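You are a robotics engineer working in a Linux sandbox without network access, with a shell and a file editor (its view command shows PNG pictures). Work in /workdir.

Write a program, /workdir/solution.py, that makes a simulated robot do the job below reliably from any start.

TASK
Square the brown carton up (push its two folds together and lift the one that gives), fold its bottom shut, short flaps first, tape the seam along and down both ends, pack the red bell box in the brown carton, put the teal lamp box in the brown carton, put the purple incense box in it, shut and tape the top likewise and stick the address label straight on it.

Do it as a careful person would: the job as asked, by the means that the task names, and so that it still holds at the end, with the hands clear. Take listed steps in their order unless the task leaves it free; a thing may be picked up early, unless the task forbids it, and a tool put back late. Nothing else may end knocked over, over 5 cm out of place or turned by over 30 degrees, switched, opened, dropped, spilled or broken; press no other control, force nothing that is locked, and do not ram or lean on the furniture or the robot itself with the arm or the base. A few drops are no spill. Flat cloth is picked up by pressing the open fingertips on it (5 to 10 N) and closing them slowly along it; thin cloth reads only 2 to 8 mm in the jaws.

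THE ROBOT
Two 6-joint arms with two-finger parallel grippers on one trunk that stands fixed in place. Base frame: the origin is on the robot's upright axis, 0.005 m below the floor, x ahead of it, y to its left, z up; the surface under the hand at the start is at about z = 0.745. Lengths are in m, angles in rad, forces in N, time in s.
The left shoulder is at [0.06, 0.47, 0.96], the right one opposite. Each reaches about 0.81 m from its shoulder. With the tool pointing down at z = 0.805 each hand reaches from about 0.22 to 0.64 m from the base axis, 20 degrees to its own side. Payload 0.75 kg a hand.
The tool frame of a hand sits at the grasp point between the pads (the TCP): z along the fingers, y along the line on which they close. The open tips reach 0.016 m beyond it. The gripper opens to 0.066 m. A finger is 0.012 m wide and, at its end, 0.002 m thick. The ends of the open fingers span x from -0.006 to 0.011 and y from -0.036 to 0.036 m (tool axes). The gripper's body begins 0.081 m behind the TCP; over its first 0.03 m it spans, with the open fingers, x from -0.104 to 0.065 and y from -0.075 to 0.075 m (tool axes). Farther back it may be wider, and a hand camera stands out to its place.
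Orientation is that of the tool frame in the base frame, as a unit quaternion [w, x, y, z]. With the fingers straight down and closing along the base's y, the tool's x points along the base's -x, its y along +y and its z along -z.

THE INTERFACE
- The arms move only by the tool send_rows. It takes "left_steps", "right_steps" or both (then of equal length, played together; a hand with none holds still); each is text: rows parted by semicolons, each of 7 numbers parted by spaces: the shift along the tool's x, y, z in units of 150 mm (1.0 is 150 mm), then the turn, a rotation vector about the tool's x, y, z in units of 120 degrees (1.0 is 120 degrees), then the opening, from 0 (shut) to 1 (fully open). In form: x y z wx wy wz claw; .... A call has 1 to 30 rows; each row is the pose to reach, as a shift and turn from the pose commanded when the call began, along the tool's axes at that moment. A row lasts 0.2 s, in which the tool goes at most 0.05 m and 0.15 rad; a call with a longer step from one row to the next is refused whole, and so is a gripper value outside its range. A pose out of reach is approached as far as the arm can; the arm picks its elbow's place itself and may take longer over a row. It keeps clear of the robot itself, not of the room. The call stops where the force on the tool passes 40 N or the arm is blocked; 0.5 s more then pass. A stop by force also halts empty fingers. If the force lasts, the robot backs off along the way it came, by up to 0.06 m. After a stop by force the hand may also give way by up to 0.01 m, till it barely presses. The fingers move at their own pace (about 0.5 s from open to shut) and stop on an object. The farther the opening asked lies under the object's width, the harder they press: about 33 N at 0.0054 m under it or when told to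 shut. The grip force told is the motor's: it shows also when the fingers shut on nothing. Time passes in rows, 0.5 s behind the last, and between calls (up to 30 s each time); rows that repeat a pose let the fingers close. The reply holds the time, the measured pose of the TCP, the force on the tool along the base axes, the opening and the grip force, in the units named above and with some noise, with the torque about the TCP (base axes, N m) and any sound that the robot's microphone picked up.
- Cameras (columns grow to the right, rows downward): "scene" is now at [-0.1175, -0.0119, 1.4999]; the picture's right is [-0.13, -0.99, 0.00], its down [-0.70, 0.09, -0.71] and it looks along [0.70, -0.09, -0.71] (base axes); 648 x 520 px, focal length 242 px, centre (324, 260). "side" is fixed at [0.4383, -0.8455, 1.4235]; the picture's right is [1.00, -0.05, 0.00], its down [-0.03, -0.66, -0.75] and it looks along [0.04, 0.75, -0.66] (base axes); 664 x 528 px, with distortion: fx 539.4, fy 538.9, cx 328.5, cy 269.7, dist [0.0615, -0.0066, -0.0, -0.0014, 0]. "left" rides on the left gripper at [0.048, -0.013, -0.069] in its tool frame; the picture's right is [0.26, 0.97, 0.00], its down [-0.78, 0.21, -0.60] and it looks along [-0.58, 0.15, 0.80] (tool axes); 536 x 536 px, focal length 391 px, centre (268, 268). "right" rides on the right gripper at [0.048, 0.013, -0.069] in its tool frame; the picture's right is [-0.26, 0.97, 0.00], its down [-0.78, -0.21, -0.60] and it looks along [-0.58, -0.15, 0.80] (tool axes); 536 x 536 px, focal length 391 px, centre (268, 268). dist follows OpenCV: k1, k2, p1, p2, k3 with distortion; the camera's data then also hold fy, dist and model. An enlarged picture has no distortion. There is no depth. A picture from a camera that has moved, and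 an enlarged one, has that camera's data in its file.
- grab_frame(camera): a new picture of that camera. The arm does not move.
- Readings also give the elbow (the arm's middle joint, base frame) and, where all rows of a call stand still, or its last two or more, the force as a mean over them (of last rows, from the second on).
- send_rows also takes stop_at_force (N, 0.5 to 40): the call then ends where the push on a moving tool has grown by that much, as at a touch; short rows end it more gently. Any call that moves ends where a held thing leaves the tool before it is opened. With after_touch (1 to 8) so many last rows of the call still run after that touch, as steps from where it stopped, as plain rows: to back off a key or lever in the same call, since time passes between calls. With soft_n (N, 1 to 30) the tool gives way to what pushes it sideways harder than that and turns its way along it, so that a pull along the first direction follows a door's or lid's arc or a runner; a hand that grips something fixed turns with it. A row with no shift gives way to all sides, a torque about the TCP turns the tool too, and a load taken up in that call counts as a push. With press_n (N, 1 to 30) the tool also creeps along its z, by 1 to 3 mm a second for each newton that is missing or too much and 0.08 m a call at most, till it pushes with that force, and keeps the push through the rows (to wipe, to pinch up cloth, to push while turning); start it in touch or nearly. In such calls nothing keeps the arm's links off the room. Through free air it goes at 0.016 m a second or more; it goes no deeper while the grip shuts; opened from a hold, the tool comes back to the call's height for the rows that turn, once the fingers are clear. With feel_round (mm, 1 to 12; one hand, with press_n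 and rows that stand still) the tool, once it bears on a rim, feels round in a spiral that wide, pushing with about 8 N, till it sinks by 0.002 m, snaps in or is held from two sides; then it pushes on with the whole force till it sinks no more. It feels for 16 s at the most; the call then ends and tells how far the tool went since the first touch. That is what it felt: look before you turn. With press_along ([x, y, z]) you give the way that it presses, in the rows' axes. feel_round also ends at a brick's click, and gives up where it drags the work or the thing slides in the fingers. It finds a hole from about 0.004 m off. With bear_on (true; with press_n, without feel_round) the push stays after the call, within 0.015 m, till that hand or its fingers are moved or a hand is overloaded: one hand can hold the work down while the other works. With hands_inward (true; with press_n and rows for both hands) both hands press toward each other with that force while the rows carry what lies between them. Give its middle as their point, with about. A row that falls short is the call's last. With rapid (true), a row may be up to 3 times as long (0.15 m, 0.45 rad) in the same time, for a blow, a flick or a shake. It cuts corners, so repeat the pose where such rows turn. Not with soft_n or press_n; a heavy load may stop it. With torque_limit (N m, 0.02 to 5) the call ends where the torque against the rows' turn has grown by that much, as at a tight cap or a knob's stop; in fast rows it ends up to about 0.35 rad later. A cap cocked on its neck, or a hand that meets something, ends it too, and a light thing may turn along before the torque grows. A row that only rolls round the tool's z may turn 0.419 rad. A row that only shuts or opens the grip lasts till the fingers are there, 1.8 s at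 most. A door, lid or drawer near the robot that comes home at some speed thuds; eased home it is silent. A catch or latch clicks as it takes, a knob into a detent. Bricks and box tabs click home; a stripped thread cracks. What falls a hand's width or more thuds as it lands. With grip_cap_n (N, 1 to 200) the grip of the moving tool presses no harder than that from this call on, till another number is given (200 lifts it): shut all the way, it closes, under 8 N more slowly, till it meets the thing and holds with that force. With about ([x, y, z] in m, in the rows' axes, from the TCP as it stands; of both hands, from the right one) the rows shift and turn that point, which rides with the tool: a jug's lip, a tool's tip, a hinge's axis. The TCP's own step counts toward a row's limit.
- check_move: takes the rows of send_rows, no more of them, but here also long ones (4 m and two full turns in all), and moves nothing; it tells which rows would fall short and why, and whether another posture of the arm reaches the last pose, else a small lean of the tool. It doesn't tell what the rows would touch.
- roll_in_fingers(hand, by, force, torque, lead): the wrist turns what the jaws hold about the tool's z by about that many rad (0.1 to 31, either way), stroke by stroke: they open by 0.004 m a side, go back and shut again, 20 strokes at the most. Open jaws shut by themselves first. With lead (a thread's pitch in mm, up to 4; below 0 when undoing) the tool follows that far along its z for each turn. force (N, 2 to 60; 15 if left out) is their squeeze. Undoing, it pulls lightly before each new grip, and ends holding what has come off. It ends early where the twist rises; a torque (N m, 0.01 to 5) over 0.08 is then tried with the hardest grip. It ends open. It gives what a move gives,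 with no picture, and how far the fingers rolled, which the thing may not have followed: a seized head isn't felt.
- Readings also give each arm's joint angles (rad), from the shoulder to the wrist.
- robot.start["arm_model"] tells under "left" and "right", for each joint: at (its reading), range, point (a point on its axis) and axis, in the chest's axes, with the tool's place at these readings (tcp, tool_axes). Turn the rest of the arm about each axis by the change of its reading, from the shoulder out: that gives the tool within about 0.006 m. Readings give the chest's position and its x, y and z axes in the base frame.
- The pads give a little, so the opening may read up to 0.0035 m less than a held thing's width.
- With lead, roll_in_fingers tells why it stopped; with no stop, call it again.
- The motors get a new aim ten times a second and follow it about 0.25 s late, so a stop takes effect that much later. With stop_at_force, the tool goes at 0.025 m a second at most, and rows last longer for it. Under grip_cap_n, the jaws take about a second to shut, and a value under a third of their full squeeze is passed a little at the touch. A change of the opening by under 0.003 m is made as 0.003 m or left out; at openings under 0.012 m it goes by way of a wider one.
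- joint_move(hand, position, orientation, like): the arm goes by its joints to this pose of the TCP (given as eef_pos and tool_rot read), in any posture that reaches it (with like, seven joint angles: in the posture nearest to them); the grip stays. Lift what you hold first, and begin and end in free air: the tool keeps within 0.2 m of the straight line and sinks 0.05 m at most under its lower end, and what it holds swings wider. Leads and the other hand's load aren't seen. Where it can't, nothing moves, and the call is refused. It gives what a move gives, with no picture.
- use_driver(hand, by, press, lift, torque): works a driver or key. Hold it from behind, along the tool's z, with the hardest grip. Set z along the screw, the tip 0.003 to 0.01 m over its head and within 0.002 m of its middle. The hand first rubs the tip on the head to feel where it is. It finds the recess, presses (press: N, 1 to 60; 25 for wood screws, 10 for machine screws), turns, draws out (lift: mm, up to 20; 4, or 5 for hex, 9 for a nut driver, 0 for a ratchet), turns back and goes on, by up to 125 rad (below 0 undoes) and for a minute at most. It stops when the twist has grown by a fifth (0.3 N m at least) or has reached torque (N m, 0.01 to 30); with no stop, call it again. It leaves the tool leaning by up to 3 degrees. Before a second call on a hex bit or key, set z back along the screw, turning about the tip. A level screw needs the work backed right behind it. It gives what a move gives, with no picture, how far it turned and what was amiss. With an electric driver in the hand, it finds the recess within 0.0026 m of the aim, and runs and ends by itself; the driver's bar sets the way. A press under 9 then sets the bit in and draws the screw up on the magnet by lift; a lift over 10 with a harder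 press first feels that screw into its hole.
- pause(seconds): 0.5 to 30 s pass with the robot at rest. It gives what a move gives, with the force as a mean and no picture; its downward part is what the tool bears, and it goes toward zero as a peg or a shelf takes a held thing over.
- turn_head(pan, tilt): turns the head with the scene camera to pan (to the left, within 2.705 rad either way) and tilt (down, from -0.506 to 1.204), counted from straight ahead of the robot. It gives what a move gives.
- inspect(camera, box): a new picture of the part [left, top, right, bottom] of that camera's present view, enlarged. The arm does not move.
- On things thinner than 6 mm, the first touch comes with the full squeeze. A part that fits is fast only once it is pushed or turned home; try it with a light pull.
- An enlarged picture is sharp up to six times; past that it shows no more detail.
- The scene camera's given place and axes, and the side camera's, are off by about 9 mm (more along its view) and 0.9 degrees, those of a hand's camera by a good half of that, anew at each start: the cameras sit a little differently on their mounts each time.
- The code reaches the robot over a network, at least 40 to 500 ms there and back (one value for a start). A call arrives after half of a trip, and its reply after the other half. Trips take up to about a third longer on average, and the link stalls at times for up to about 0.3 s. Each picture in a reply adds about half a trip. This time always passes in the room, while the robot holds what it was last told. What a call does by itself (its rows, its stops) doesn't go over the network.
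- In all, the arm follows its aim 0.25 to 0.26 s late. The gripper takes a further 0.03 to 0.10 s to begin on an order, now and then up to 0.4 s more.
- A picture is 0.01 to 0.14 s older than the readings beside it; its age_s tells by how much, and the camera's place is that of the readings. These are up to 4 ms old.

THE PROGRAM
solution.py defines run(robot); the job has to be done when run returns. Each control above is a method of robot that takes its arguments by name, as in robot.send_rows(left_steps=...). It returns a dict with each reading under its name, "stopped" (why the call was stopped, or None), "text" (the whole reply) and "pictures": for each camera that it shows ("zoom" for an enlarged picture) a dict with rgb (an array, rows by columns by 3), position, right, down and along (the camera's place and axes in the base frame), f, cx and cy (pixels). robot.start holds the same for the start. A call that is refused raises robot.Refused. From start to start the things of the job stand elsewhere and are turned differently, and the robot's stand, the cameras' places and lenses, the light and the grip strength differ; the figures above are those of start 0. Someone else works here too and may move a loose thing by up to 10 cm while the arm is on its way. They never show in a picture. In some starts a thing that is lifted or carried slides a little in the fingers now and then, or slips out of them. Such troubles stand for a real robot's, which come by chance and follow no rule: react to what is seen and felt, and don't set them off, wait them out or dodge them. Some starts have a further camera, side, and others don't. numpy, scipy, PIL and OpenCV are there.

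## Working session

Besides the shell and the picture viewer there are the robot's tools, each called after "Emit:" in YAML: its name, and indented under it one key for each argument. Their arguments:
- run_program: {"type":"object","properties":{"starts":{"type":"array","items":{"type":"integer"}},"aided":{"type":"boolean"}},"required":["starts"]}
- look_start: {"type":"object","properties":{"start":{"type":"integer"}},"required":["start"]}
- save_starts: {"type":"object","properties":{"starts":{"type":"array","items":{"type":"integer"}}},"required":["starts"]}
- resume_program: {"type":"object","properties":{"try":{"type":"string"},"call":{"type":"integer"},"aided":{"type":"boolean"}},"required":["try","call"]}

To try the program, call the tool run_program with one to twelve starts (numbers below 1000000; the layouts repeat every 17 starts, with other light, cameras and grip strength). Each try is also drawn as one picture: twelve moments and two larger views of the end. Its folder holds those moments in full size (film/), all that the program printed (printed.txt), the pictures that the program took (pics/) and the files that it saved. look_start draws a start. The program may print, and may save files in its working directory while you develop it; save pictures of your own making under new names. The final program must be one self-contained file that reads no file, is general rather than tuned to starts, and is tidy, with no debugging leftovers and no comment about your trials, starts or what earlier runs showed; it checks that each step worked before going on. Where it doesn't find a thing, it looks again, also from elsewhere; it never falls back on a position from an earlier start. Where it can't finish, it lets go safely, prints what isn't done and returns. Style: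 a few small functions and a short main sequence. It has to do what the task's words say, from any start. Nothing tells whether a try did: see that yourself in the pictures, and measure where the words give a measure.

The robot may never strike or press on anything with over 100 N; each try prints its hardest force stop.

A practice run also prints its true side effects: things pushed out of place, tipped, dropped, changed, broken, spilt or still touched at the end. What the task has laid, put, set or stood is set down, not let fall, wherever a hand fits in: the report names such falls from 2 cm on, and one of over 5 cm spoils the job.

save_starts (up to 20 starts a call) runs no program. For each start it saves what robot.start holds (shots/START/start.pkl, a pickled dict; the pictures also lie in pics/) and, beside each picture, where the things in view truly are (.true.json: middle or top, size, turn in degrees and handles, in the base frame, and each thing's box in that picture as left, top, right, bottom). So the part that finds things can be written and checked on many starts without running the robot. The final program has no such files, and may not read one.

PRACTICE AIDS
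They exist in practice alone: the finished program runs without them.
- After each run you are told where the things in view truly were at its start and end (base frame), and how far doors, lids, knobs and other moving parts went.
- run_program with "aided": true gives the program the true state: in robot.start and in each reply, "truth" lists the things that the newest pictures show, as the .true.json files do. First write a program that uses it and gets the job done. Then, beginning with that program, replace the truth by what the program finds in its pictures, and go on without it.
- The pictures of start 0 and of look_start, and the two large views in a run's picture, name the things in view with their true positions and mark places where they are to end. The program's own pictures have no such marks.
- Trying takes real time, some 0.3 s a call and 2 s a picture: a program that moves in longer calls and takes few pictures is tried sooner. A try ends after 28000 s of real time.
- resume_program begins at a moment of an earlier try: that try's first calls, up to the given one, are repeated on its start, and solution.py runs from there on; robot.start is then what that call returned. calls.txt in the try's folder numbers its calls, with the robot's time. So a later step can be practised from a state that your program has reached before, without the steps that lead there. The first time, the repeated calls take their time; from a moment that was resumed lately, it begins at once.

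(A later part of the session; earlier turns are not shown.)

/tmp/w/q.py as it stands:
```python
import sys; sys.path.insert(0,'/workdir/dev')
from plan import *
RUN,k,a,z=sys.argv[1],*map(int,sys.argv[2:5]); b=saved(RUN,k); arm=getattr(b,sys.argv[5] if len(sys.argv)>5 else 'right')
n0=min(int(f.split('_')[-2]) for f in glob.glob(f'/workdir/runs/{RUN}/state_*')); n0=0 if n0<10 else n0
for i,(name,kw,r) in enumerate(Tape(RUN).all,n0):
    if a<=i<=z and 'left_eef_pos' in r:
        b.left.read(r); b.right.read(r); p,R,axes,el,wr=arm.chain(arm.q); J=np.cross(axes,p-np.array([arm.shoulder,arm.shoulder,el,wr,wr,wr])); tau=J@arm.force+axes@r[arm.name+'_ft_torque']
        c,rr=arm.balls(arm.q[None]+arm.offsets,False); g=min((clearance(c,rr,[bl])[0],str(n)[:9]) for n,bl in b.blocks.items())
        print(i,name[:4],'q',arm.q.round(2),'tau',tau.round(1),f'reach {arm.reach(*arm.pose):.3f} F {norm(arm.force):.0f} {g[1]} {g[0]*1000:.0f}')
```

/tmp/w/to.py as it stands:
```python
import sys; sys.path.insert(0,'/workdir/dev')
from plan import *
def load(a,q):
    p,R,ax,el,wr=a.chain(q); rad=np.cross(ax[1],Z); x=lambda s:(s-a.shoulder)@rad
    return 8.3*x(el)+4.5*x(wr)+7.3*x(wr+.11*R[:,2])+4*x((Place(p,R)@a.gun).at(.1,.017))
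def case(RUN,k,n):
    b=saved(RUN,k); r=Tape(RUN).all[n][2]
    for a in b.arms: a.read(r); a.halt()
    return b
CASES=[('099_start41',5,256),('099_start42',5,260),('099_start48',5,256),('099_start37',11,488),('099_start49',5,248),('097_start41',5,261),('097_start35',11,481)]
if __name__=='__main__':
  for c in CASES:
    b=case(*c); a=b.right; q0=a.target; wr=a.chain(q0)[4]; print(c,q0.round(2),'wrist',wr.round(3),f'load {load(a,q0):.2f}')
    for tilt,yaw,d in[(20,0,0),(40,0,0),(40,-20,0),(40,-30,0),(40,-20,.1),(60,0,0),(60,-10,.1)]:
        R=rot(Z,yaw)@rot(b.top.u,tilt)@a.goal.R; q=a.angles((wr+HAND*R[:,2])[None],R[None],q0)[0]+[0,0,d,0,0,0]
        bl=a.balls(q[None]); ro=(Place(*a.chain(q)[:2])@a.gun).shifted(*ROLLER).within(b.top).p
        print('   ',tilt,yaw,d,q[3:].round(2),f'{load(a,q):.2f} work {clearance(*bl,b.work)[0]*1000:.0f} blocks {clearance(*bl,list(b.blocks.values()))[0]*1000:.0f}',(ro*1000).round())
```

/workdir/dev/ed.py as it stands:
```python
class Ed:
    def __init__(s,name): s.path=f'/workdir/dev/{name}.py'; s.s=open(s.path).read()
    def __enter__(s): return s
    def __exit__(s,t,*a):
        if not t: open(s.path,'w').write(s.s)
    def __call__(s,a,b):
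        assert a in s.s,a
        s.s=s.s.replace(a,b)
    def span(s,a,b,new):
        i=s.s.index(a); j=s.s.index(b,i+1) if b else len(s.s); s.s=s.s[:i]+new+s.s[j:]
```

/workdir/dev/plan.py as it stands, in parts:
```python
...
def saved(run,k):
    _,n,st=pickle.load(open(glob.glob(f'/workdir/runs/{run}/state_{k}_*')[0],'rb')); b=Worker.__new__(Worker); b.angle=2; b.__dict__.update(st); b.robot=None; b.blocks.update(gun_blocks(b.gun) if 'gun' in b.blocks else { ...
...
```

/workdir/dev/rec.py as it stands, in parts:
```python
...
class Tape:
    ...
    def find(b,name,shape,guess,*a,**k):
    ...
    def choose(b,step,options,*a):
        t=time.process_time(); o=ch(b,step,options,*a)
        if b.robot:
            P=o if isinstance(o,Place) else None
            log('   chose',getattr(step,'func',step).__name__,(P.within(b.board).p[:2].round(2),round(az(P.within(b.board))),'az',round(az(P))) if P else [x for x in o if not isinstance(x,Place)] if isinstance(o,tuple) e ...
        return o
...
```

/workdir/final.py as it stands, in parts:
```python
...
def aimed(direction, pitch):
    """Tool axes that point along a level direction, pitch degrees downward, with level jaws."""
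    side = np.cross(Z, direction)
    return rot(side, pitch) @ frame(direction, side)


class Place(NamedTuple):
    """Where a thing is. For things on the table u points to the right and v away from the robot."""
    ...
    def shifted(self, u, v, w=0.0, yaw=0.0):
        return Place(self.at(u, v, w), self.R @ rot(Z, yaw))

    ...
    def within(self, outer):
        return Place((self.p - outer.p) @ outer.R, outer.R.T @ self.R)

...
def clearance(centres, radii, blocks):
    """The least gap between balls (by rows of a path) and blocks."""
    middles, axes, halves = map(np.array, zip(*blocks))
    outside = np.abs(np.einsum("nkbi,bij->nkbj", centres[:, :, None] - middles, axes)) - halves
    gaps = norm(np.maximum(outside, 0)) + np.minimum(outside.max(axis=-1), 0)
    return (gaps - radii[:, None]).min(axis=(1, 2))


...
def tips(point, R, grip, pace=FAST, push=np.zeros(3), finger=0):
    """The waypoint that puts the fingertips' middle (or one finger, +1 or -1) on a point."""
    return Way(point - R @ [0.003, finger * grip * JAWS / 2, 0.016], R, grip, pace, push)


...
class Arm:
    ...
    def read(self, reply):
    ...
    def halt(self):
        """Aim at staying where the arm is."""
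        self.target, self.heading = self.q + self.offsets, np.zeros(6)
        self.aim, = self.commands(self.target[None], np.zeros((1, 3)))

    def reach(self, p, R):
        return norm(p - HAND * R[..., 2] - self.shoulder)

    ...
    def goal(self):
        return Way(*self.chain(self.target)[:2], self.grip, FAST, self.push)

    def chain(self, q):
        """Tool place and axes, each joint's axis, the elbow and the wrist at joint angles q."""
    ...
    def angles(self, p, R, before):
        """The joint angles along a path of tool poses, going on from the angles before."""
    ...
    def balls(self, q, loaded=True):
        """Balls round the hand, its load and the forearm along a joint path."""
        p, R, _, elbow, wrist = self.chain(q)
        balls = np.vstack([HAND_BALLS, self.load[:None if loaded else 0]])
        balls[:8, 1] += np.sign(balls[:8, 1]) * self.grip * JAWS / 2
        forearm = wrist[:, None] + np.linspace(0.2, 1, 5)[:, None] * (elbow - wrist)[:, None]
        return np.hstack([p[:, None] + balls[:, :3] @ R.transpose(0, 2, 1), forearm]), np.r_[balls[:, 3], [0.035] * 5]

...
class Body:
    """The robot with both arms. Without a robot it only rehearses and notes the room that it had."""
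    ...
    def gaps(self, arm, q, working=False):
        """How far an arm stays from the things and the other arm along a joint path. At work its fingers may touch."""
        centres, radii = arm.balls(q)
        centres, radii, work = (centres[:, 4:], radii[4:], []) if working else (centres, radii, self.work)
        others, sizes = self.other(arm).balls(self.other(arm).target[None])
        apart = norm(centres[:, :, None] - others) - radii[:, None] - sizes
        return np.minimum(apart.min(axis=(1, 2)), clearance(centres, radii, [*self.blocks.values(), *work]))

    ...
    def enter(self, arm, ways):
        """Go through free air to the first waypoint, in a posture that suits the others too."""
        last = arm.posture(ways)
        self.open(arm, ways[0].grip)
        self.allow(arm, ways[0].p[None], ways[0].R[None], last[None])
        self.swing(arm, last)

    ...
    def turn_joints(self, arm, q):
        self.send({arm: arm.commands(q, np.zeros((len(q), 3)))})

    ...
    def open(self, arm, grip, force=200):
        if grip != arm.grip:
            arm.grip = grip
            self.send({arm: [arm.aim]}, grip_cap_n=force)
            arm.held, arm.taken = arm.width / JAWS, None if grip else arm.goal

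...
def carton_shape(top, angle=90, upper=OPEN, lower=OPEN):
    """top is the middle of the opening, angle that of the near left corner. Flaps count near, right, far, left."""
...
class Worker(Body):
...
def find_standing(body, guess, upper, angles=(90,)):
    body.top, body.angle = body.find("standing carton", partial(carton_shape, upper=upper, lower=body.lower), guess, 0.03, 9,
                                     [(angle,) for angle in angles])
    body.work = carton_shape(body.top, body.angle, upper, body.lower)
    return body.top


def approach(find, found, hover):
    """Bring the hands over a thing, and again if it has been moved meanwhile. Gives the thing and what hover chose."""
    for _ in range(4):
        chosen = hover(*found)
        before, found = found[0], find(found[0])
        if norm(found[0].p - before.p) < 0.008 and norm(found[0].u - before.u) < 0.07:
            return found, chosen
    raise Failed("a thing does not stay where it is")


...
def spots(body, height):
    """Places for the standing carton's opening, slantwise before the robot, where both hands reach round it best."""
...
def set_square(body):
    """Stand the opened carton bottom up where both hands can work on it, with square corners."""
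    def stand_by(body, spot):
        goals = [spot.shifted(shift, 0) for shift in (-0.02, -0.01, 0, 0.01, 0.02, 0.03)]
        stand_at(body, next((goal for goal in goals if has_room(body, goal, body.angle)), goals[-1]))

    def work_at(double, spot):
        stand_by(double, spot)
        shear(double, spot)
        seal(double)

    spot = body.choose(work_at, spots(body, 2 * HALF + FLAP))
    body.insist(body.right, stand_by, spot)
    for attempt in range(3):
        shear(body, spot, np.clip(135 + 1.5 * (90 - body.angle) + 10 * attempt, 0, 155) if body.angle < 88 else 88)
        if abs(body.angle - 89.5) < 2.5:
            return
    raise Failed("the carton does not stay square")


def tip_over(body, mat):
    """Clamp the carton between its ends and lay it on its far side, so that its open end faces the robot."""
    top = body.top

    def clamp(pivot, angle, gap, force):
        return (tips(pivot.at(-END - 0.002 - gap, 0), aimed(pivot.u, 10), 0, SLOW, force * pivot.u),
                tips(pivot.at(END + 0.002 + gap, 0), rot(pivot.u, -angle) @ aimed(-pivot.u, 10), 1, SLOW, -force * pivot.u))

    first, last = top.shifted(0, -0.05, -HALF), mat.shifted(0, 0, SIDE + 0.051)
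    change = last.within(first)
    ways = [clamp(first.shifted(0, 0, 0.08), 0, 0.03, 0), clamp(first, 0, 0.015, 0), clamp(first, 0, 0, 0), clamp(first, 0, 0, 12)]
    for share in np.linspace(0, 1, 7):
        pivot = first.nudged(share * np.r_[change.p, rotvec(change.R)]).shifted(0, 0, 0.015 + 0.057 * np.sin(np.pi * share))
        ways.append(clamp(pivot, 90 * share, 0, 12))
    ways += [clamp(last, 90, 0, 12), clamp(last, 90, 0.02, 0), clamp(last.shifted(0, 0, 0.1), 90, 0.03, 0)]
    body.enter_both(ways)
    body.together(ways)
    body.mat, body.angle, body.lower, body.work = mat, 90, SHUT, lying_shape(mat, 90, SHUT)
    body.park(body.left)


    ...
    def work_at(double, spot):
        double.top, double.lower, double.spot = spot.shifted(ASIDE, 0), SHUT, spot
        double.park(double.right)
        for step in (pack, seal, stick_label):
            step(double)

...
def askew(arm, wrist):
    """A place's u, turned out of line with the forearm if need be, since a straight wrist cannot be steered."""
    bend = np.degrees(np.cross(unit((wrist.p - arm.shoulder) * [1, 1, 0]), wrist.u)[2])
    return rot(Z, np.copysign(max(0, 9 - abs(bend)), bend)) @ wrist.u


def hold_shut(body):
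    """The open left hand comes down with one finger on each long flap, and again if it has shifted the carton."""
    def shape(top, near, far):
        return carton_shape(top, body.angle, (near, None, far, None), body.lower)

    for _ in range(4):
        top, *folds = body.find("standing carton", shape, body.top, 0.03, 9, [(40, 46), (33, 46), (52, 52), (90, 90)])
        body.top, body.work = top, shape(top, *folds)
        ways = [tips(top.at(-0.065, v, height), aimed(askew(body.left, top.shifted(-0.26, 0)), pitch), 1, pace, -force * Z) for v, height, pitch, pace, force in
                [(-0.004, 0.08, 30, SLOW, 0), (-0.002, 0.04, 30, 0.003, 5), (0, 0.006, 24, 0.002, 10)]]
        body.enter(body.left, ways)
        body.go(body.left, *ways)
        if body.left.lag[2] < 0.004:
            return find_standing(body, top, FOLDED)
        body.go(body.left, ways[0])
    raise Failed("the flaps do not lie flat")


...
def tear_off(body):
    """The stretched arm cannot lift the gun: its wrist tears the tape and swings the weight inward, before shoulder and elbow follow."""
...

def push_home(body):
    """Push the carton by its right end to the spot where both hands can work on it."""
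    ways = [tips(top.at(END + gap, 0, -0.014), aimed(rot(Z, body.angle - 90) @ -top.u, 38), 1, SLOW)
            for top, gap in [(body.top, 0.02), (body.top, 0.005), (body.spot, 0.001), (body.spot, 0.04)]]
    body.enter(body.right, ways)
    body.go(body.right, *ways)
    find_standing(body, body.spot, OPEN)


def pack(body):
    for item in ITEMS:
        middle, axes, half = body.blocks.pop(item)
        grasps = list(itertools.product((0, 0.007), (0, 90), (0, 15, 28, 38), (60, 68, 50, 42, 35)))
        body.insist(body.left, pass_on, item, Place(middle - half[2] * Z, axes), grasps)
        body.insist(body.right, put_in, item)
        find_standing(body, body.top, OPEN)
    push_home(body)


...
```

```bash
cd /workdir && cat > /tmp/w/e1.py <<'EOF'
import sys; sys.path.insert(0,'/workdir/dev')
from ed import Ed
with Ed('stages') as e:
    e('''def hold_shut(body):
    """The open left hand comes down with one finger on each long flap, and again if it has shifted the carton."""
    def shape(top, near, far):
        return carton_shape(top, body.angle, (near, None, far, None), body.lower)

    for _ in range(4):
        top, *folds = body.find("standing carton", shape, body.top, 0.03, 9, [(40, 46), (33, 46), (52, 52), (90, 90)])
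        body.top, body.work = top, shape(top, *folds)
        ways = [tips(top.at(-0.065, v, height), aimed(askew(body.left, top.shifted(-0.26, 0)), pitch), 1, pace, -force * Z) for v, height, pitch, pace, force in
                [(-0.004, 0.08, 30, SLOW, 0), (-0.002, 0.04, 30, 0.003, 5), (0, 0.006, 24, 0.002, 10)]]
''','''def hold_shut(body):
    """The open left hand comes down with one finger on each long flap, and again if it has shifted the carton."""
    def at_far_wall(top, gap):
        return tips(top.at(-0.07, SIDE + 0.004 + gap, -0.014), aimed(rot(Z, -12) @ top.u, 45), 0, SLOW)

    for _ in range(4):
        top = find_folding(body, body.top)
        if top.shifted(-END, 0).within(body.spot).p[1] > 0.015:
            push_home(body, body.left, at_far_wall)
            top = find_folding(body, body.spot)
        along = askew(body.left, top.shifted(-0.26, 0))
        ways = [tips(top.at(-0.065, v, height), aimed(along, pitch), 1, pace, -force * Z) for v, height, pitch, pace, force in
                [(-0.004, 0.08, 30, SLOW, 0), (-0.002, 0.04, 30, 0.003, 5), (0, 0.006, 24, 0.002, 10)]]
''')
    e('''def approach(find''','''def find_folding(body, guess):
    def shape(top, near, far):
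        return carton_shape(top, body.angle, (near, None, far, None), body.lower)

    body.top, *folds = body.find("standing carton", shape, guess, 0.03, 9, [(40, 46), (33, 46), (52, 52), (90, 90)])
    body.work = shape(body.top, *folds)
    return body.top


def approach(find''')
    e('''def push_home(body):
    """Push the carton by its right end to the spot where both hands can work on it."""
    ways = [tips(top.at(END + gap, 0, -0.014), aimed(rot(Z, body.angle - 90) @ -top.u, 38), 1, SLOW)
            for top, gap in [(body.top, 0.02), (body.top, 0.005), (body.spot, 0.001), (body.spot, 0.04)]]
    body.enter(body.right, ways)
    body.go(body.right, *ways)
    find_standing(body, body.spot, OPEN)


def pack(body):
''','''def pack(body):
    def at_right_end(top, gap):
        return tips(top.at(END + gap, 0, -0.014), aimed(rot(Z, body.angle - 90) @ -top.u, 38), 1, SLOW)

''')
    e('''    push_home(body)
''','''    push_home(body, body.right, at_right_end)
    find_standing(body, body.spot, OPEN)
''')
    e('''def tip_over(body''','''def push_home(body, arm, touch):
    """Push the carton to the spot where both hands can work on it."""
    ways = [touch(top, gap) for top, gap in [(body.top, 0.02), (body.top, 0.005), (body.spot, 0.001), (body.spot, 0.04)]]
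    body.enter(arm, ways)
    body.go(arm, *ways)


def tip_over(body''')
    e('''    def work_at(double, spot):
        stand_by(double, spot)
''','''    def work_at(double, spot):
        double.spot = spot
        stand_by(double, spot)
''')
    e('''    spot = body.choose(work_at, spots(body, 2 * HALF + FLAP))
''','''    spot = body.spot = body.choose(work_at, spots(body, 2 * HALF + FLAP))
''')
EOF
python3 /tmp/w/e1.py; cat > /tmp/w/to3.py <<'EOF'
from to import *
CASES+=[('103_start57',11,542),('103_start61',11,501)]
for c in CASES:
    b=case(*c); a=b.right; a.grip=0; q0=a.target; print(c[0],q0.round(2),f'reach {a.reach(*a.pose):.3f}',a.chain(q0)[4].round(3))
    for waist,fold,tilt,yaw in[(0,0,30,-45),(0,6,30,-45),(0,12,30,-45),(-6,12,30,-45),(-12,12,30,-45),(0,12,20,-45),(0,12,10,-60),(-12,20,10,-60)]:
        wr=a.chain(q0+np.radians([waist,0,fold,0,0,0]))[4]
        R=rot(Z,yaw)@rot(b.top.u,tilt)@a.goal.R; q=np.clip(a.angles((wr+HAND*R[:,2])[None],R[None],q0)[0],LOWEST+.03,HIGHEST-.03)
        bl=a.balls(q[None]); ro=(Place(*a.chain(q)[:2])@a.gun).shifted(*ROLLER).within(b.top).p
        print('   ',waist,fold,tilt,yaw,q[3:].round(2),f'{load(a,q):.2f} work {clearance(*bl,b.work)[0]*1000:.0f} gaps {b.gaps(a,q[None],True)[0]*1000:.0f}',(ro*1000).round())
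EOF
cd /tmp/w && python3 to3.py | tail -36
```

```text
097_start41 [ 1.51  0.96  0.92  1.28 -1.02 -2.39] reach 0.566 [0.094 0.095 0.988]
    0 0 30 -45 [ 1.04 -1.8  -2.72] 10.92 work 82 gaps 109 [ -47. -134.   93.]
    0 6 30 -45 [ 1.07 -1.8  -2.62] 10.81 work 53 gaps 86 [ -39. -129.   64.]
    0 12 30 -45 [ 1.11 -1.8  -2.52] 10.65 work 26 gaps 58 [ -29. -126.   35.]
    -6 12 30 -45 [ 1.07 -1.8  -2.48] 10.67 work 15 gaps 58 [  2. -92.  33.]
    -12 12 30 -45 [ 1.03 -1.8  -2.43] 10.70 work 11 gaps 62 [ 37. -59.  32.]
    0 12 20 -45 [ 1.28 -1.8  -2.43] 10.52 work 1 gaps 58 [ -25. -137.   -5.]
    0 12 10 -60 [ 1.57 -1.8  -2.36] 10.31 work -9 gaps 31 [ -25. -176.  -52.]
    -12 20 10 -60 [ 1.52 -1.8  -2.21] 10.02 work -33 gaps 27 [  55. -125.  -80.]
097_start35 [ 1.43  1.07  1.01  1.11 -0.97 -2.29] reach 0.557 [0.138 0.077 0.907]
    0 0 30 -45 [ 1.08 -1.8  -2.66] 10.97 work 100 gaps 33 [ -48. -137.  114.]
    0 6 30 -45 [ 1.11 -1.8  -2.56] 10.77 work 74 gaps 7 [ -36. -135.   87.]
    0 12 30 -45 [ 1.14 -1.8  -2.46] 10.51 work 49 gaps -18 [ -20. -136.   60.]
    -6 12 30 -45 [ 1.08 -1.8  -2.43] 10.56 work 29 gaps -15 [  11. -103.   61.]
    -12 12 30 -45 [ 1.03 -1.78 -2.39] 10.63 work 7 gaps 27 [ 45. -70.  62.]
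    0 12 20 -45 [ 1.3  -1.8  -2.37] 10.37 work 24 gaps -18 [ -13. -150.   25.]
    0 12 10 -60 [ 1.61 -1.8  -2.31] 10.07 work 13 gaps -18 [  -9. -198.  -20.]
    -12 20 10 -60 [ 1.5  -1.79 -2.16] 9.75 work -27 gaps 13 [  74. -150.  -38.]
103_start57 [ 1.36  1.13  0.95  0.95 -1.06 -2.04] reach 0.563 [0.169 0.072 0.887]
    0 0 30 -45 [ 0.92 -1.8  -2.54] 11.18 work 78 gaps 14 [ -35. -118.   94.]
    0 6 30 -45 [ 0.94 -1.8  -2.45] 11.00 work 50 gaps -13 [ -24. -114.   67.]
    0 12 30 -45 [ 0.98 -1.8  -2.36] 10.76 work 24 gaps -37 [ -10. -114.   39.]
    -6 12 30 -45 [ 0.93 -1.8  -2.31] 10.80 work 19 gaps -1 [ 23. -79.  39.]
    -12 12 30 -45 [ 0.87 -1.8  -2.26] 10.84 work -6 gaps 49 [ 60. -46.  40.]
    0 12 20 -45 [ 1.14 -1.8  -2.25] 10.61 work 0 gaps -37 [  -1. -124.   -0.]
    0 12 10 -60 [ 1.45 -1.8  -2.21] 10.32 work -4 gaps -37 [   9. -171.  -48.]
    -12 20 10 -60 [ 1.37 -1.8  -2.03] 9.99 work -32 gaps 29 [  97. -122.  -71.]
103_start61 [ 1.41  1.03  1.07  1.19 -1.06 -2.3 ] reach 0.549 [0.147 0.069 0.911]
    0 0 30 -45 [ 1.14 -1.8  -2.65] 10.80 work 95 gaps 38 [ -65. -130.  111.]
    0 6 30 -45 [ 1.17 -1.8  -2.54] 10.58 work 67 gaps 11 [ -50. -130.   82.]
    0 12 30 -45 [ 1.22 -1.8  -2.44] 10.29 work 41 gaps -13 [ -33. -133.   53.]
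    -6 12 30 -45 [ 1.16 -1.8  -2.41] 10.34 work 34 gaps -7 [  -5. -100.   55.]
    -12 12 30 -45 [ 1.1  -1.8  -2.37] 10.40 work 14 gaps 34 [ 28. -69.  57.]
    0 12 20 -45 [ 1.38 -1.8  -2.34] 10.13 work 17 gaps -13 [ -26. -149.   18.]
    0 12 10 -60 [ 1.7  -1.8  -2.26] 9.81 work 8 gaps -13 [ -25. -203.  -29.]
    -12 20 10 -60 [ 1.59 -1.8  -2.12] 9.46 work -23 gaps 18 [  56. -155.  -44.]
```

```bash
cd /workdir && python3 /tmp/w/q.py 103_start61 11 500 510; grep "tear_off" runs/103_*/log.txt | cut -c1-110 | grep -v start57; python3 /tmp/w/q.py 103_start57 11 542 546; for r in runs/103_*; do for n in $(grep "tear_off" $r/trace.txt | awk '{if($1!=l+1 && $1>l+12)print $1-1; l=$1}'); do echo -n "${r: -2} "; python3 /tmp/w/q.py ${r#runs/} 5 $n $n; done; done
```

```text
500 send q [ 1.41  1.03  1.07  1.2  -1.07 -2.21] tau [-2.8 -0.1  1.6  1.2 -1.9  0.4] reach 0.549 F 14 feeder 31
501 join q [ 1.41  1.03  1.07  1.2  -1.07 -2.21] tau [-2.7 -0.2  1.4  1.2 -1.8  0.4] reach 0.549 F 14 feeder 31
502 send q [ 1.42  0.96  1.05  1.19 -1.78 -2.65] tau [ 3.7 13.9  4.6  1.8  5.8  0.4] reach 0.552 F 33 platform 80
503 send q [ 1.42  0.96  1.05  1.21 -1.78 -2.65] tau [0.2 1.6 0.4 0.4 0.2 0.3] reach 0.552 F 4 platform 81
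504 join q [ 1.42  0.96  1.05  1.21 -1.78 -2.65] tau [0.7 1.2 0.2 0.3 0.  0.3] reach 0.552 F 3 platform 81
505 join q [ 1.42  0.95  1.05  1.24 -1.78 -2.68] tau [-1.1 -0.3  0.2  0.4 -1.1  0.3] reach 0.552 F 6 platform 87
506 send q [ 1.42  0.53  1.23  1.47 -1.63 -2.68] tau [ 0.2 -0.4 -0.3 -0.2 -0.4  0.4] reach 0.527 F 1 mast 143
507 send q [ 1.42  0.54  1.42  1.5  -1.51 -2.46] tau [-0.2 -0.5 -0.5 -0.3 -0.2  0.3] reach 0.497 F 1 mast 142
508 send q [ 0.63 -0.32  2.3   0.59 -0.71 -0.48] tau [ 1.8  4.9  1.2 -0.1  1.7  0.1] reach 0.301 F 14 right sho 179
509 send q [ 0.58 -0.33  2.3   0.51 -0.69 -0.36] tau [ 1.3  4.9  1.3 -0.   1.6  0.1] reach 0.300 F 14 right sho 179
510 paus q [ 0.58 -0.33  2.3   0.5  -0.69 -0.35] tau [ 1.6  4.8  1.3 -0.1  1.6  0.1] reach 0.300 F 13 right sho 179
runs/103_start51/log.txt:[252] tear_off:479:  heard: snap
runs/103_start51/log.txt:[495] tear_off:479:  heard: snap
runs/103_start52/log.txt:[268] tear_off:479:  heard: snap
runs/103_start52/log.txt:[499] tear_off:479:  heard: snap
runs/103_start53/log.txt:[261] tear_off:479:  heard: snap
runs/103_start53/log.txt:[493] tear_off:479:  heard: snap
runs/103_start54/log.txt:[247] tear_off:479:  heard: snap
runs/103_start54/log.txt:[479] tear_off:479:  heard: snap
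runs/103_start55/log.txt:[249] tear_off:479:  heard: snap
runs/103_start55/log.txt:[483] tear_off:479:  heard: snap
runs/103_start56/log.txt:[265] tear_off:479:  heard: snap
runs/103_start56/log.txt:[499] tear_off:479:  heard: snap
runs/103_start58/log.txt:[270] tear_off:479:  heard: snap
runs/103_start58/log.txt:[509] tear_off:479:  heard: snap
runs/103_start59/log.txt:[257] tear_off:479:  heard: snap
runs/103_start59/log.txt:[521] tear_off:479:  heard: snap
runs/103_start60/log.txt:[267] tear_off:479:  heard: snap
runs/103_start60/log.txt:[504] tear_off:479:  heard: snap
runs/103_start61/log.txt:[263] tear_off:479:  heard: snap
runs/103_start61/log.txt:[502] tear_off:479:  heard: snap
runs/103_start61/log.txt:[503] tear_off:479: stopped in row 3 (right hand): the force on the tool passed its l
runs/103_start61/log.txt:[505] tear_off:479: stopped (right hand): the force on the tool passed its limit at 4
runs/103_start62/log.txt:[255] tear_off:479:  heard: snap
runs/103_start62/log.txt:[494] tear_off:479:  heard: snap
542 join q [ 1.37  1.13  0.96  0.94 -1.03 -2.09] tau [-3.1 -1.7  0.9  1.2 -3.5  0.3] reach 0.563 F 23 platform 14
543 send q [ 1.37  1.11  0.94  0.94 -1.73 -2.64] tau [ 1.   1.6  0.4 -0.3  1.2  0.2] reach 0.566 F 7 platform 26
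544 join q [ 1.37  1.11  0.94  0.94 -1.73 -2.64] tau [ 1.   1.4  0.3 -0.3  1.1  0.2] reach 0.566 F 6 platform 26
545 join q [ 1.37  1.11  0.94  0.95 -1.73 -2.63] tau [-1.8 -1.   0.   0.6 -2.1  0.2] reach 0.565 F 11 platform 28
546 send q [ 1.37  1.1   0.94  0.96 -1.74 -2.64] tau [ 0.6  1.1  0.3 -0.1  0.2  0.2] reach 0.565 F 3 platform 31
51 251 join q [ 1.54  0.76  1.33  1.08 -1.1  -2.07] tau [-2.9 -0.6  2.4  1.7 -2.7  0.4] reach 0.511 F 19 platform 89
51 494 join q [ 1.5   0.8   1.41  1.23 -1.   -2.  ] tau [-2.4  0.1  2.8  1.5 -1.6  0.3] reach 0.498 F 16 platform 22
52 267 join q [ 1.47  0.77  1.31  0.98 -0.95 -2.08] tau [-3.  -1.6  1.9  1.5 -2.4  0.4] reach 0.514 F 19 platform 94
52 498 join q [ 1.45  0.97  1.23  0.95 -1.03 -1.99] tau [-2.1  0.2  1.5  1.1 -1.7  0.3] reach 0.528 F 12 platform 25
53 260 join q [ 1.42  0.91  1.18  1.03 -1.23 -2.1 ] tau [-3.8 -1.7  1.3  1.6 -3.4  0.3] reach 0.533 F 20 platform 76
53 492 join q [ 1.39  1.09  1.04  1.11 -1.18 -2.08] tau [-4.4 -1.1  1.4  1.9 -3.7  0.4] reach 0.552 F 22 platform 15
54 246 join q [ 1.43  0.78  1.32  1.03 -0.98 -2.01] tau [-3.  -0.5  2.3  1.5 -2.3  0.4] reach 0.512 F 18 platform 88
54 478 join q [ 1.46  1.    1.18  1.16 -1.1  -2.02] tau [-2.4  0.1  2.2  1.5 -2.5  0.3] reach 0.533 F 17 platform 15
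55 248 join q [ 1.56  0.91  1.15  1.   -1.23 -2.11] tau [-4.1 -1.7  1.2  1.6 -3.7  0.4] reach 0.538 F 21 platform 82
55 482 join q [ 1.45  0.93  1.27  1.12 -1.14 -2.04] tau [-3.3 -0.8  1.9  1.5 -2.8  0.3] reach 0.521 F 18 platform 39
56 264 join q [ 1.61  0.93  1.12  0.94 -1.13 -2.25] tau [-3.2 -1.5  1.2  1.5 -3.4  0.4] reach 0.543 F 21 mast 69
56 498 join q [ 1.54  0.91  1.18  1.27 -0.86 -2.29] tau [-2.9 -0.7  2.3  1.3 -2.6  0.3] reach 0.534 F 19 platform 23
57 261 join q [ 1.39  0.77  1.29  1.04 -0.96 -2.1 ] tau [-3.  -1.2  2.   1.4 -2.3  0.3] reach 0.518 F 19 platform 111
57 542 join q [ 1.37  1.13  0.96  0.94 -1.03 -2.09] tau [-3.1 -1.7  0.9  1.2 -3.5  0.3] reach 0.563 F 23 platform 14
58 269 join q [ 1.41  0.87  1.23  0.9  -1.18 -2.04] tau [-3.4 -1.6  1.1  1.5 -3.   0.3] reach 0.527 F 18 platform 82
58 508 join q [ 1.39  0.93  1.35  0.95 -1.2  -1.89] tau [-1.8 -1.5  0.8  1.1 -2.1  0.3] reach 0.508 F 13 platform 24
59 256 join q [ 1.47  0.89  1.22  0.96 -1.27 -1.94] tau [-2.4 -1.1  0.8  1.2 -2.4  0.3] reach 0.528 F 14 platform 73
59 520 join q [ 1.45  0.96  1.25  1.11 -1.21 -1.89] tau [-2.7 -1.3  1.4  1.3 -2.3  0.4] reach 0.523 F 16 platform 29
60 266 join q [ 1.42  0.98  1.    1.06 -1.13 -2.16] tau [-4.  -1.   1.3  1.5 -3.6  0.3] reach 0.558 F 21 platform 83
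60 503 join q [ 1.39  0.91  1.35  0.99 -1.09 -1.77] tau [-2.8 -0.6  2.   1.5 -2.2  0.3] reach 0.508 F 17 platform 33
61 262 join q [ 1.51  0.88  1.13  1.17 -1.12 -2.29] tau [-3.3 -0.8  1.7  1.4 -2.9  0.3] reach 0.541 F 18 platform 83
61 501 join q [ 1.41  1.03  1.07  1.2  -1.07 -2.21] tau [-2.7 -0.2  1.4  1.2 -1.8  0.4] reach 0.549 F 14 feeder 31
62 254 join q [ 1.52  0.74  1.4   1.03 -1.06 -1.97] tau [-2.5 -0.8  2.2  1.6 -2.1  0.4] reach 0.501 F 17 platform 87
62 493 join q [ 1.52  0.81  1.4   1.19 -0.92 -1.96] tau [-3.2  0.2  3.1  1.7 -2.1  0.3] reach 0.500 F 18 platform 24
```

```bash
cd /tmp/w && cat > to4.py <<'EOF'
from to import *
C=[]
for s,ns in {51:(251,494),52:(267,498),53:(260,492),54:(246,478),55:(248,482),56:(264,498),57:(261,542),58:(269,508),59:(256,520),60:(266,503),61:(262,501),62:(254,493)}.items():
    T=Tape(f'103_start{s}').all
    for k,n in zip((5,11),ns):
        b=saved(f'103_start{s}',k)
        for a in b.arms: a.read(T[n][2]); a.halt()
        b.right.grip=0; b.wide=None; C.append((s,k,b))
pickle.dump(C,open('C.pkl','wb'))
EOF
python3 to4.py; cat > to5.py <<'EOF'
from to import *
C=pickle.load(open('C.pkl','rb')); out=[]
for waist,fold,tilt,yaw in itertools.product((0,-8,-12,-16),(-1,4,8,12),(15,22,30,38),(-45,-60,-75)):
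    r=[]
    for s,k,b in C:
        a=b.right; q0=a.target
        wr=a.chain(q0+np.radians([waist,0,fold,0,0,0]))[4]
        R=rot(Z,yaw)@rot(b.top.u,tilt)@a.goal.R; q=np.clip(a.angles((wr+HAND*R[:,2])[None],R[None],q0)[0],LOWEST+.04,HIGHEST-.04)
        bl=a.balls(q[None]); r.append([load(a,q),clearance(*bl,b.work)[0],b.gaps(a,q[None],True)[0]])
    r=np.array(r); out.append((r[:,0].max().round(2),r[21,0].round(2),(r[:,1:].min(0)*1000).round(),waist,fold,tilt,yaw))
print(out[6])
for o in sorted([o for o in out if o[2].min()>8],key=lambda o:o[0])[:14]: print(o)
EOF
python3 to5.py
```

```text
(np.float64(11.22), np.float64(10.85), array([50., 18.]), 0, -1, 30, -45)
(np.float64(11.0), np.float64(10.56), array([12., 11.]), -8, 4, 30, -75)
(np.float64(11.01), np.float64(10.58), array([10., 12.]), -12, 8, 30, -45)
(np.float64(11.05), np.float64(10.63), array([19., 11.]), -8, 4, 30, -60)
(np.float64(11.07), np.float64(10.65), array([17., 32.]), -8, -1, 22, -75)
(np.float64(11.07), np.float64(10.66), array([13., 27.]), -12, 4, 30, -60)
(np.float64(11.08), np.float64(10.67), array([10., 46.]), -12, -1, 22, -75)
(np.float64(11.08), np.float64(10.68), array([10., 39.]), -16, 4, 30, -60)
(np.float64(11.09), np.float64(10.68), array([27., 18.]), 0, -1, 22, -60)
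(np.float64(11.09), np.float64(10.69), array([11., 45.]), -16, -1, 22, -75)
(np.float64(11.1), np.float64(10.69), array([24., 12.]), -12, 8, 38, -45)
(np.float64(11.11), np.float64(10.72), array([20., 32.]), -8, -1, 22, -60)
(np.float64(11.12), np.float64(10.72), array([33., 11.]), -8, 4, 30, -45)
(np.float64(11.12), np.float64(10.71), array([28., 11.]), -8, 4, 38, -75)
(np.float64(11.13), np.float64(10.74), array([23., 46.]), -12, -1, 22, -60)
```

```bash
cd /workdir && cat > /tmp/w/e2.py <<'EOF'
import sys; sys.path.insert(0,'/workdir/dev')
from ed import Ed
with Ed('stages') as e:
    e('''    arm, turns = body.right, [(0, 0, 0, 0), (30, 0, 0, 0), (30, -45, 0, -1), (10, -45, -28, -2), (0, -30, -27, 20)]
''','''    arm = body.right
    turns = [(0, 0, 0, 0, 0), (30, 0, 0, 0, 0), (30, -45, 0, 0, -1), (30, -60, -8, -2, 4), (20, -60, -8, -7, 4),
             (10, -60, -8, -15, 6), (5, -45, -4, -28, 8), (0, -30, 0, -27, 20)]
''')
    e("np.transpose(joints) @ np.eye(6)[1:3]","np.transpose(joints) @ np.eye(6)[:3]")
    e("LOWEST + 0.07, HIGHEST - 0.07","LOWEST + 0.04, HIGHEST - 0.04")
EOF
python3 /tmp/w/e2.py; cd /tmp/w; cat > to6.py <<'EOF'
from to import *
for s,k,b in pickle.load(open('C.pkl','rb')):
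    a=b.right; b.room=1
    def tj(arm,q):
        bl=a.balls(q); print(s,k,[float(round(load(a,x),2)) for x in q[12::13]],'work',(clearance(*bl,b.work)[12:].min()*1000).round(),'gaps',(b.gaps(a,q,True).min()*1000).round(),np.abs(np.diff(q,axis=0)).max().round(2),end=' ')
        Body.turn_joints(b,arm,q)
    b.turn_joints=tj; tear_off(b); print('   room',round(b.room,3))
EOF
python3 to6.py; grep -n "purple\|pick:" /workdir/runs/103_start57/log.txt | cut -c1-170; grep -h "chose <lambda> \[" /workdir/runs/103_*/log.txt | cut -d' ' -f6-9 | sort | uniq -c
```

```text
51 5 [10.75, 9.98, 9.71, 9.34, 8.67, 7.63, 7.74] work 55.0 gaps 74.0 0.05    room 0.03
51 11 [10.69, 9.73, 9.39, 9.11, 8.55, 7.79, 7.77] work 38.0 gaps 18.0 0.05    room 0.042
52 5 [10.97, 10.07, 9.81, 9.44, 8.8, 7.91, 8.03] work 47.0 gaps 94.0 0.05    room 0.039
52 11 [11.36, 10.58, 10.31, 10.08, 9.6, 8.99, 8.98] work 46.0 gaps 25.0 0.04    room 0.034
53 5 [11.12, 10.63, 10.41, 10.1, 9.52, 8.45, 8.53] work 55.0 gaps 76.0 0.05    room 0.021
53 11 [11.56, 10.98, 10.76, 10.58, 10.19, 9.41, 9.44] work 55.0 gaps 13.0 0.04    room 0.023
54 5 [10.97, 10.09, 9.82, 9.46, 8.84, 8.0, 8.08] work 49.0 gaps 88.0 0.05    room 0.04
54 11 [11.33, 10.61, 10.34, 10.13, 9.69, 8.99, 8.98] work 54.0 gaps 15.0 0.04    room 0.032
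55 5 [11.21, 10.69, 10.48, 10.16, 9.57, 8.48, 8.59] work 57.0 gaps 75.0 0.05    room 0.02
55 11 [11.04, 10.35, 10.06, 9.81, 9.31, 8.47, 8.47] work 59.0 gaps 39.0 0.04    room 0.029
56 5 [11.41, 10.78, 10.58, 10.27, 9.69, 8.74, 8.87] work 58.0 gaps 69.0 0.05    room 0.027
56 11 [11.47, 10.41, 10.13, 9.87, 9.39, 8.66, 8.77] work 73.0 gaps 23.0 0.05    room 0.032
57 5 [11.02, 10.14, 9.88, 9.52, 8.84, 7.96, 8.09] work 52.0 gaps 90.0 0.05    room 0.037
57 11 [11.99, 11.22, 11.05, 10.88, 10.49, 10.0, 10.07] work 49.0 gaps 4.0 0.05    room 0.018
58 5 [11.13, 10.55, 10.33, 10.0, 9.39, 8.46, 8.53] work 42.0 gaps 72.0 0.05    room 0.029
58 11 [10.86, 10.29, 9.98, 9.75, 9.26, 8.53, 8.44] work 47.0 gaps 21.0 0.04    room 0.029
59 5 [11.07, 10.58, 10.35, 10.04, 9.45, 8.42, 8.47] work 51.0 gaps 70.0 0.05    room 0.019
59 11 [11.07, 10.44, 10.14, 9.92, 9.46, 8.64, 8.6] work 56.0 gaps 16.0 0.04    room 0.023
60 5 [11.69, 11.03, 10.87, 10.58, 10.03, 9.1, 9.29] work 56.0 gaps 83.0 0.05    room 0.02
60 11 [10.99, 10.25, 9.94, 9.7, 9.2, 8.57, 8.5] work 47.0 gaps 32.0 0.04    room 0.04
61 5 [11.31, 10.6, 10.39, 10.06, 9.45, 8.4, 8.57] work 69.0 gaps 83.0 0.05    room 0.027
61 11 [11.64, 10.85, 10.63, 10.41, 9.97, 9.25, 9.33] work 69.0 gaps 25.0 0.05    room 0.025
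62 5 [10.65, 9.84, 9.55, 9.18, 8.5, 7.55, 7.63] work 45.0 gaps 87.0 0.05    room 0.037
62 11 [10.83, 9.81, 9.47, 9.18, 8.67, 7.95, 7.94] work 50.0 gaps 24.0 0.05    room 0.046
9:[87] purple incense box [1.0] moved[ 0 49] -0 0.036 err[-1  0] 0 
54:[278] purple incense box [1.0] moved[ 0 48] -0 0.036 err[-1  0] 0 
77:[364] purple incense box [0.99] moved[0 0] 0 0.036 err[-1  0] 0 
79:[368] purple incense box [0.98] moved[0 0] -0 0.036 err[-1  0] 0 
80:[378] purple incense box [0.98] moved[5 1] 1 0.036 err[-1  0] -0 
82:[383] purple incense box [0.97] moved[0 0] 0 0.036 err[-1  0] -0 
83:[393] purple incense box [0.98] moved[12  5] 2 0.036 err[-1  0] 0 
85:[398] purple incense box [0.96] moved[0 0] -0 0.036 err[-1  0] 0 
86:[408] purple incense box [0.99] moved[10 -4] -0 0.036 err[0 1] 0 
88:[412] purple incense box [0.97] moved[0 0] 0 0.036 err[0 0] 0 
      1 [0, 0, 0, 50]
     18 [0, 0, 0, 60]
     38 [0, 0, 0, 66]
      1 [0, 0, 0, 68]
      2 [0, 0, 15, 60]
      1 [0, 0, 15, 68]
      1 [0, 0, 38, 60]
     11 [0, 90, 0, 68]
      1 [0.007, 0, 0, 42]
      1 [0.007, 0, 15, 68]
      1 [0.007, 0, 28, 35]
      1 [0.007, 0, 38, 35]
      1 [0.007, 0, 38, 60]
      1 [0.007, 90, 0, 60]
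      1 [0.007, 90, 38, 60]
```

```bash
cd /workdir && sed -n '1,/^class Worker/p' dev/sight.py; sed -n 76,88p runs/103_start57/log.txt | cut -c1-150
```

```text
from core import *

# ---------------------------------------------------------------- shapes of the things, as lists of blocks

# The carton: half its inner length and width, half a wall's height, a flap's length, the card.
LONG, WIDE, HALF, FLAP, CARD = 0.12, 0.085, 0.0507, 0.086, 0.0035
END, SIDE = LONG + CARD / 2, WIDE + CARD / 2
OPEN, SHUT, FOLDED = (0,) * 4, (90,) * 4, (90, None, 90, None)
# The order board's thickness, and the label's place on it.
BOARD, LABEL = 0.012, (0, -0.096, 0.087)
# In the gun's axes (from the middle of its handle: toward the roller, toward the roll, up as it lies).
ROLL, ROLLER, ROLLER_RADIUS = np.array([0.131, 0.0255, 0]), np.array([0.234, -0.033, 0]), 0.0125


class Item(NamedTuple):
    """A box to pack: its size and hue, its place along the carton and the hand's lean there."""
    name: str
    size: tuple
    hue: float
    slot: float
    lean: float


ITEMS = [Item("red bell box", (0.05, 0.05, 0.075), 358, -0.056, 24), Item("teal lamp box", (0.052, 0.052, 0.06), 180, 0.004, 24),
         Item("purple incense box", (0.13, 0.042, 0.036), 285, -0.032, -15)]


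def standing(place, length, width, height):
    return place.block((-length / 2, -width / 2, 0), (length / 2, width / 2, height))


def ring(place, radius):
    return [place.turned(Z, angle).block((-0.004, radius, 0), (0.004, radius, 0)) for angle in range(0, 360, 20)]


def carton_shape(top, angle=90, upper=OPEN, lower=OPEN):
    """top is the middle of the opening, angle that of the near left corner. Flaps count near, right, far, left."""
    blocks, slant = [], WIDE * rot(Z, angle) @ X
    for k, (middle, heading) in enumerate([(-slant, 0), (LONG * X, angle), (slant, 180), (-LONG * X, 180 + angle)]):
        wall = top.shifted(*middle[:2], -HALF, heading).shifted(0, -CARD / 2)
        half, hinge = (WIDE, HALF - 0.004) if k % 2 else (LONG, HALF)
        blocks.append(wall.block((-half, -CARD / 2, -hinge), (half, CARD / 2, hinge)))
        for end, fold in ((1, upper[k]), (-1, lower[k])):
            if fold is not None:
                flap = wall.shifted(0, 0, end * hinge).turned(X, end * (90 - fold))
                blocks.append(flap.block((0.003 - half, 0, -CARD / 2), (half - 0.003, FLAP, CARD / 2)))
    return blocks


def mouth(mat, angle):
    """The near opening of the carton that lies on its side. mat is the table under the lowest wall's middle."""
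    rise = WIDE * rot(Y, -angle) @ X
    return mat.shifted(rise[0], -HALF, CARD + rise[2]).turned(X, 90)


def lying_shape(mat, angle, lower=OPEN):
    return carton_shape(mouth(mat, angle), angle, OPEN, lower)


def flat_shape(mat):
    return lying_shape(mat, 2)


def item_shape(item, place, height):
    """An item that stands on the side which makes it most nearly this high."""
    height, *others = sorted(item.size, key=lambda side: abs(side - height))
    return [standing(place, max(others), min(others), height)]


def label_shape(label):
    return [standing(label, 0.076, 0.114, 0)]


def feeder_shape(label):
    return [*label_shape(label), standing(label.shifted(0, 0.026, -0.075), 0.118, 0.116, 0.074)]


def board_shape(board):
    return [standing(board, 0.2, 0.32, BOARD), *feeder_shape(board.shifted(*LABEL))]


def gun_shape(gun):
    face = gun.shifted(*ROLL + 0.024 * Z)
    return [gun.block((-0.058, -0.01, -0.015), (0.058, 0.01, 0.015)), *ring(face, 0.0542), *ring(face, 0.0382),
            *ring(gun.shifted(*ROLLER + 0.027 * Z), ROLLER_RADIUS)]


# ---------------------------------------------------------------- sight

class View(NamedTuple):
    """A picture with its camera: place (axes right, down, along), focal length and centre."""
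    place: Place
    f: float
    centre: np.ndarray
    rgb: np.ndarray
    heed: np.ndarray = np.float32(1)

    def pixels(self, points):
        seen = (points - self.place.p) @ self.place.R
        return self.centre + self.f * seen[..., :2] / np.maximum(seen[..., 2:], 0.01)

    def scale(self, point):
        """Pixels to a metre at a point."""
        return self.f / max((point - self.place.p) @ self.place.R[:, 2], 0.05)

    def slopes(self, blur):
        """The colours' change from pixel to pixel, across and down, as a share of the brightness there."""
        soft = cv2.GaussianBlur(self.rgb.astype(np.float32), (0, 0), blur)
        light = cv2.GaussianBlur(soft.sum(axis=2), (0, 0), 20)[..., None] + 40
        return [self.heed * slope / light for slope in np.gradient(soft, axis=(1, 0))]

    def only(self, hue):
        """This view without fine light print, in which only the edges of what has this hue count."""
        plain = cv2.morphologyEx(self.rgb, cv2.MORPH_OPEN, np.ones((7, 7)))
        hsv = cv2.cvtColor(cv2.blur(plain, (3, 3)).astype(np.float32), cv2.COLOR_RGB2HSV)
        mask = (np.abs((hsv[..., 0] - hue + 180) % 360 - 180) < (14 if hue > 340 else 40)) & (hsv[..., 1] > 0.35)
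        mask = cv2.medianBlur((mask & (hsv[..., 2] > 20)).astype(np.float32), 5)
        return self._replace(rgb=plain, heed=self.heed * cv2.dilate(mask, np.ones((21, 21)))[..., None])

    def beyond(self, point):
        """This view, in which only the edges count that show beyond a point's line across the robot's front."""
        normal = np.cross(point - self.place.p, Y) @ self.place.R
        side = (np.indices(self.rgb.shape[1::-1]).T - self.centre) @ normal[:2] + self.f * normal[2]
        return self._replace(heed=side[..., None] > 0)


def outline(view, blocks, hiders):
    """Points on the blocks' edges that the camera sees, with the edges' normals in the picture and their blocks."""
    spots = []
    for k, (_, _, half) in enumerate(blocks):
        for along, corner in itertools.product(range(3), [(0, 1, 1), (0, 1, -1), (0, -1, 1), (0, -1, -1)]):
            count = int(half[along] / 0.003)
            spots += [(k, along, *np.roll(np.r_[(2 * n + 1) / count - 1, corner[1:]], along) * half) for n in range(count)]
    spots = np.unique(spots, axis=0)
    owners, along, spots = spots[:, 0].astype(int), spots[:, 1].astype(int), spots[:, 2:]
    points = on_blocks(blocks, owners, spots)
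    middles, axes, halves = map(np.array, zip(*blocks, *hiders))
    inside = np.einsum("nbi,bij->nbj", points[:, None] - middles, axes)
    toward = np.einsum("ni,bij->nbj", view.place.p - points, axes) + 1e-9
    hull = np.sign(toward) * (halves - 0.0002)
    hidden = np.maximum(((-hull - inside) / toward).max(axis=2), 0) < np.minimum(((hull - inside) / toward).min(axis=2), 1)
    joined = (np.abs(inside) < halves + 0.0002).all(axis=2)[:, :len(blocks)].sum(axis=1) > 1
    pixels = view.pixels(points)
    normals = unit(view.pixels(points + 0.001 * axes[owners, :, along]) - pixels)[:, ::-1] * [1, -1]
    shown = ~hidden.any(axis=1) & ~joined & ((pixels > 3) & (pixels < np.array(view.rgb.shape[1::-1]) - 4)).all(axis=1)
    return owners[shown], spots[shown], normals[shown]


def on_blocks(blocks, owners, spots):
    middles, axes, _ = map(np.array, zip(*blocks))
    return middles[owners] + np.einsum("nij,nj->ni", axes[owners], spots)


class Edges:
    """The picture's edges next to a shape's outline, looked for about reach metres to both sides."""

    def __init__(self, view, blocks, hiders, reach):
        owners, spots, normals = outline(view, blocks, hiders)
        if len(spots) < 20:
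            raise Failed("a thing is hidden from the camera")
        points = on_blocks(blocks, owners, spots)
        steps = np.linspace(-2.5, 2.5, 101)
        self.width = max(reach * view.scale(points.mean(axis=0)), 1.0)
        lines = view.pixels(points)[:, None] + self.width * steps[:, None] * normals[:, None]
        across, down = (cv2.remap(slope, lines.astype(np.float32), None, cv2.INTER_CUBIC)
                        for slope in view.slopes(0.8 + self.width / 10))
        strength = norm(across * normals[:, None, :1] + down * normals[:, None, 1:])
        peaks = (strength > 0.003) & (strength >= np.roll(strength, 1, 1)) & (strength >= np.roll(strength, -1, 1))
        appeal = peaks * np.sqrt(strength) * np.exp(-steps ** 2 / 2) * (np.abs(steps) < 2.4)
        found = appeal.any(axis=1)
        self.sought, self.owners, self.spots, self.normals = len(spots), owners[found], spots[found], normals[found]
        self.pixels, self.strength = (values[found, appeal[found].argmax(axis=1)] for values in (lines, strength))

    def misfit(self, view, blocks):
        """How far each edge lies from the outline, in widths of the search."""
        off = view.pixels(on_blocks(blocks, self.owners, self.spots)) - self.pixels
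        return (off * self.normals).sum(axis=1) / self.width


def search(view, shape, guess, reach, yaw, forms):
    """The place and form, on a grid round a guess, at which a shape's outline meets most edges."""
    scale = view.scale(guess.p)
    across, down = view.slopes(max(1.0, 0.0012 * scale))
    spread = np.ones((1 + 2 * round(0.0015 * scale),) * 2)
    planes = np.array([np.pad(cv2.dilate(np.tanh(norm(across * np.cos(a) + down * np.sin(a)) * scale / 30), spread), 1)
                       for a in np.arange(8) * np.pi / 8])
    steps = np.arange(-reach, reach + 0.002, 0.004)
    shifts = np.array([(u, v, 0) for u in steps for v in steps])
    best = (-1, guess, forms[0])
    for form in forms:
        blocks = shape(guess, *form)
        owners, spots, normals = outline(view, blocks, [])
        some = slice(None, None, 1 + len(spots) // 250)
        points = (on_blocks(blocks, owners[some], spots[some]) - guess.p) @ guess.R
        angles = np.arctan2(normals[some, 1], normals[some, 0])
        for turned in np.linspace(-yaw, yaw, 3 + 2 * int(2.5 * yaw * norm(points).max())) if len(points) else []:
            pixels = view.pixels(guess.p + (points @ rot(Z, turned).T + shifts[:, None]) @ guess.R.T)
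            columns, rows = np.clip(pixels + 1.5, 0, np.array(planes.shape[:0:-1]) - 1).astype(int).T
            scores = planes[np.round((angles - np.radians(turned)) * 8 / np.pi).astype(int)[:, None] % 8, rows, columns].mean(axis=0)
            scores *= 1 if form is forms[0] else 0.93
            if scores.max() > best[0]:
                best = scores.max(), guess.shifted(*shifts[scores.argmax()], turned), form
    return best[1:]


def refine(view, shape, place, form, hiders, free):
    """Fit a shape's place, in the free ones of its six ways, and its form to the picture's edges."""
    def changed(x):
        return place.nudged(x[:len(free)] @ np.eye(6)[list(free)]), *(form + 100 * x[len(free):])

    x = np.zeros(len(free) + len(form))
    for reach in (0.006, 0.006, 0.003, 0.0015, 0.001) if len(free) > 3 else (0.003, 0.0015, 0.001):
        edges = Edges(view, shape(*changed(x)), hiders, reach)
        x = least_squares(lambda x: np.r_[edges.misfit(view, shape(*changed(x))), x], x, loss="cauchy", f_scale=0.5).x
    share = (np.abs(edges.misfit(view, shape(*changed(x)))) < 1) @ np.minimum(edges.strength / 0.012, 1) / edges.sought
    return changed(x), share, edges


class Worker(Body):
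[363] standing carton [0.82] moved[1 1] -0 91.4 err[1 0 0] -1 90 bbf=90 rbf=90
[364] purple incense box [0.99] moved[0 0] 0 0.036 err[-1  0] 0 
   chose <lambda> [0.007, 0, 38, 60] room 6 cpu 0
[368] purple incense box [0.98] moved[0 0] -0 0.036 err[-1  0] 0 
[378] purple incense box [0.98] moved[5 1] 1 0.036 err[-1  0] -0 
   chose <lambda> [0.007, 90, 38, 60] room 6 cpu 0
[383] purple incense box [0.97] moved[0 0] 0 0.036 err[-1  0] -0 
[393] purple incense box [0.98] moved[12  5] 2 0.036 err[-1  0] 0 
   chose <lambda> [0, 0, 38, 60] room 4 cpu 0
[398] purple incense box [0.96] moved[0 0] -0 0.036 err[-1  0] 0 
[408] purple incense box [0.99] moved[10 -4] -0 0.036 err[0 1] 0 
   chose <lambda> [0, 0, 0, 66] room 38 cpu 0
[412] purple incense box [0.97] moved[0 0] 0 0.036 err[0 0] 0 
```

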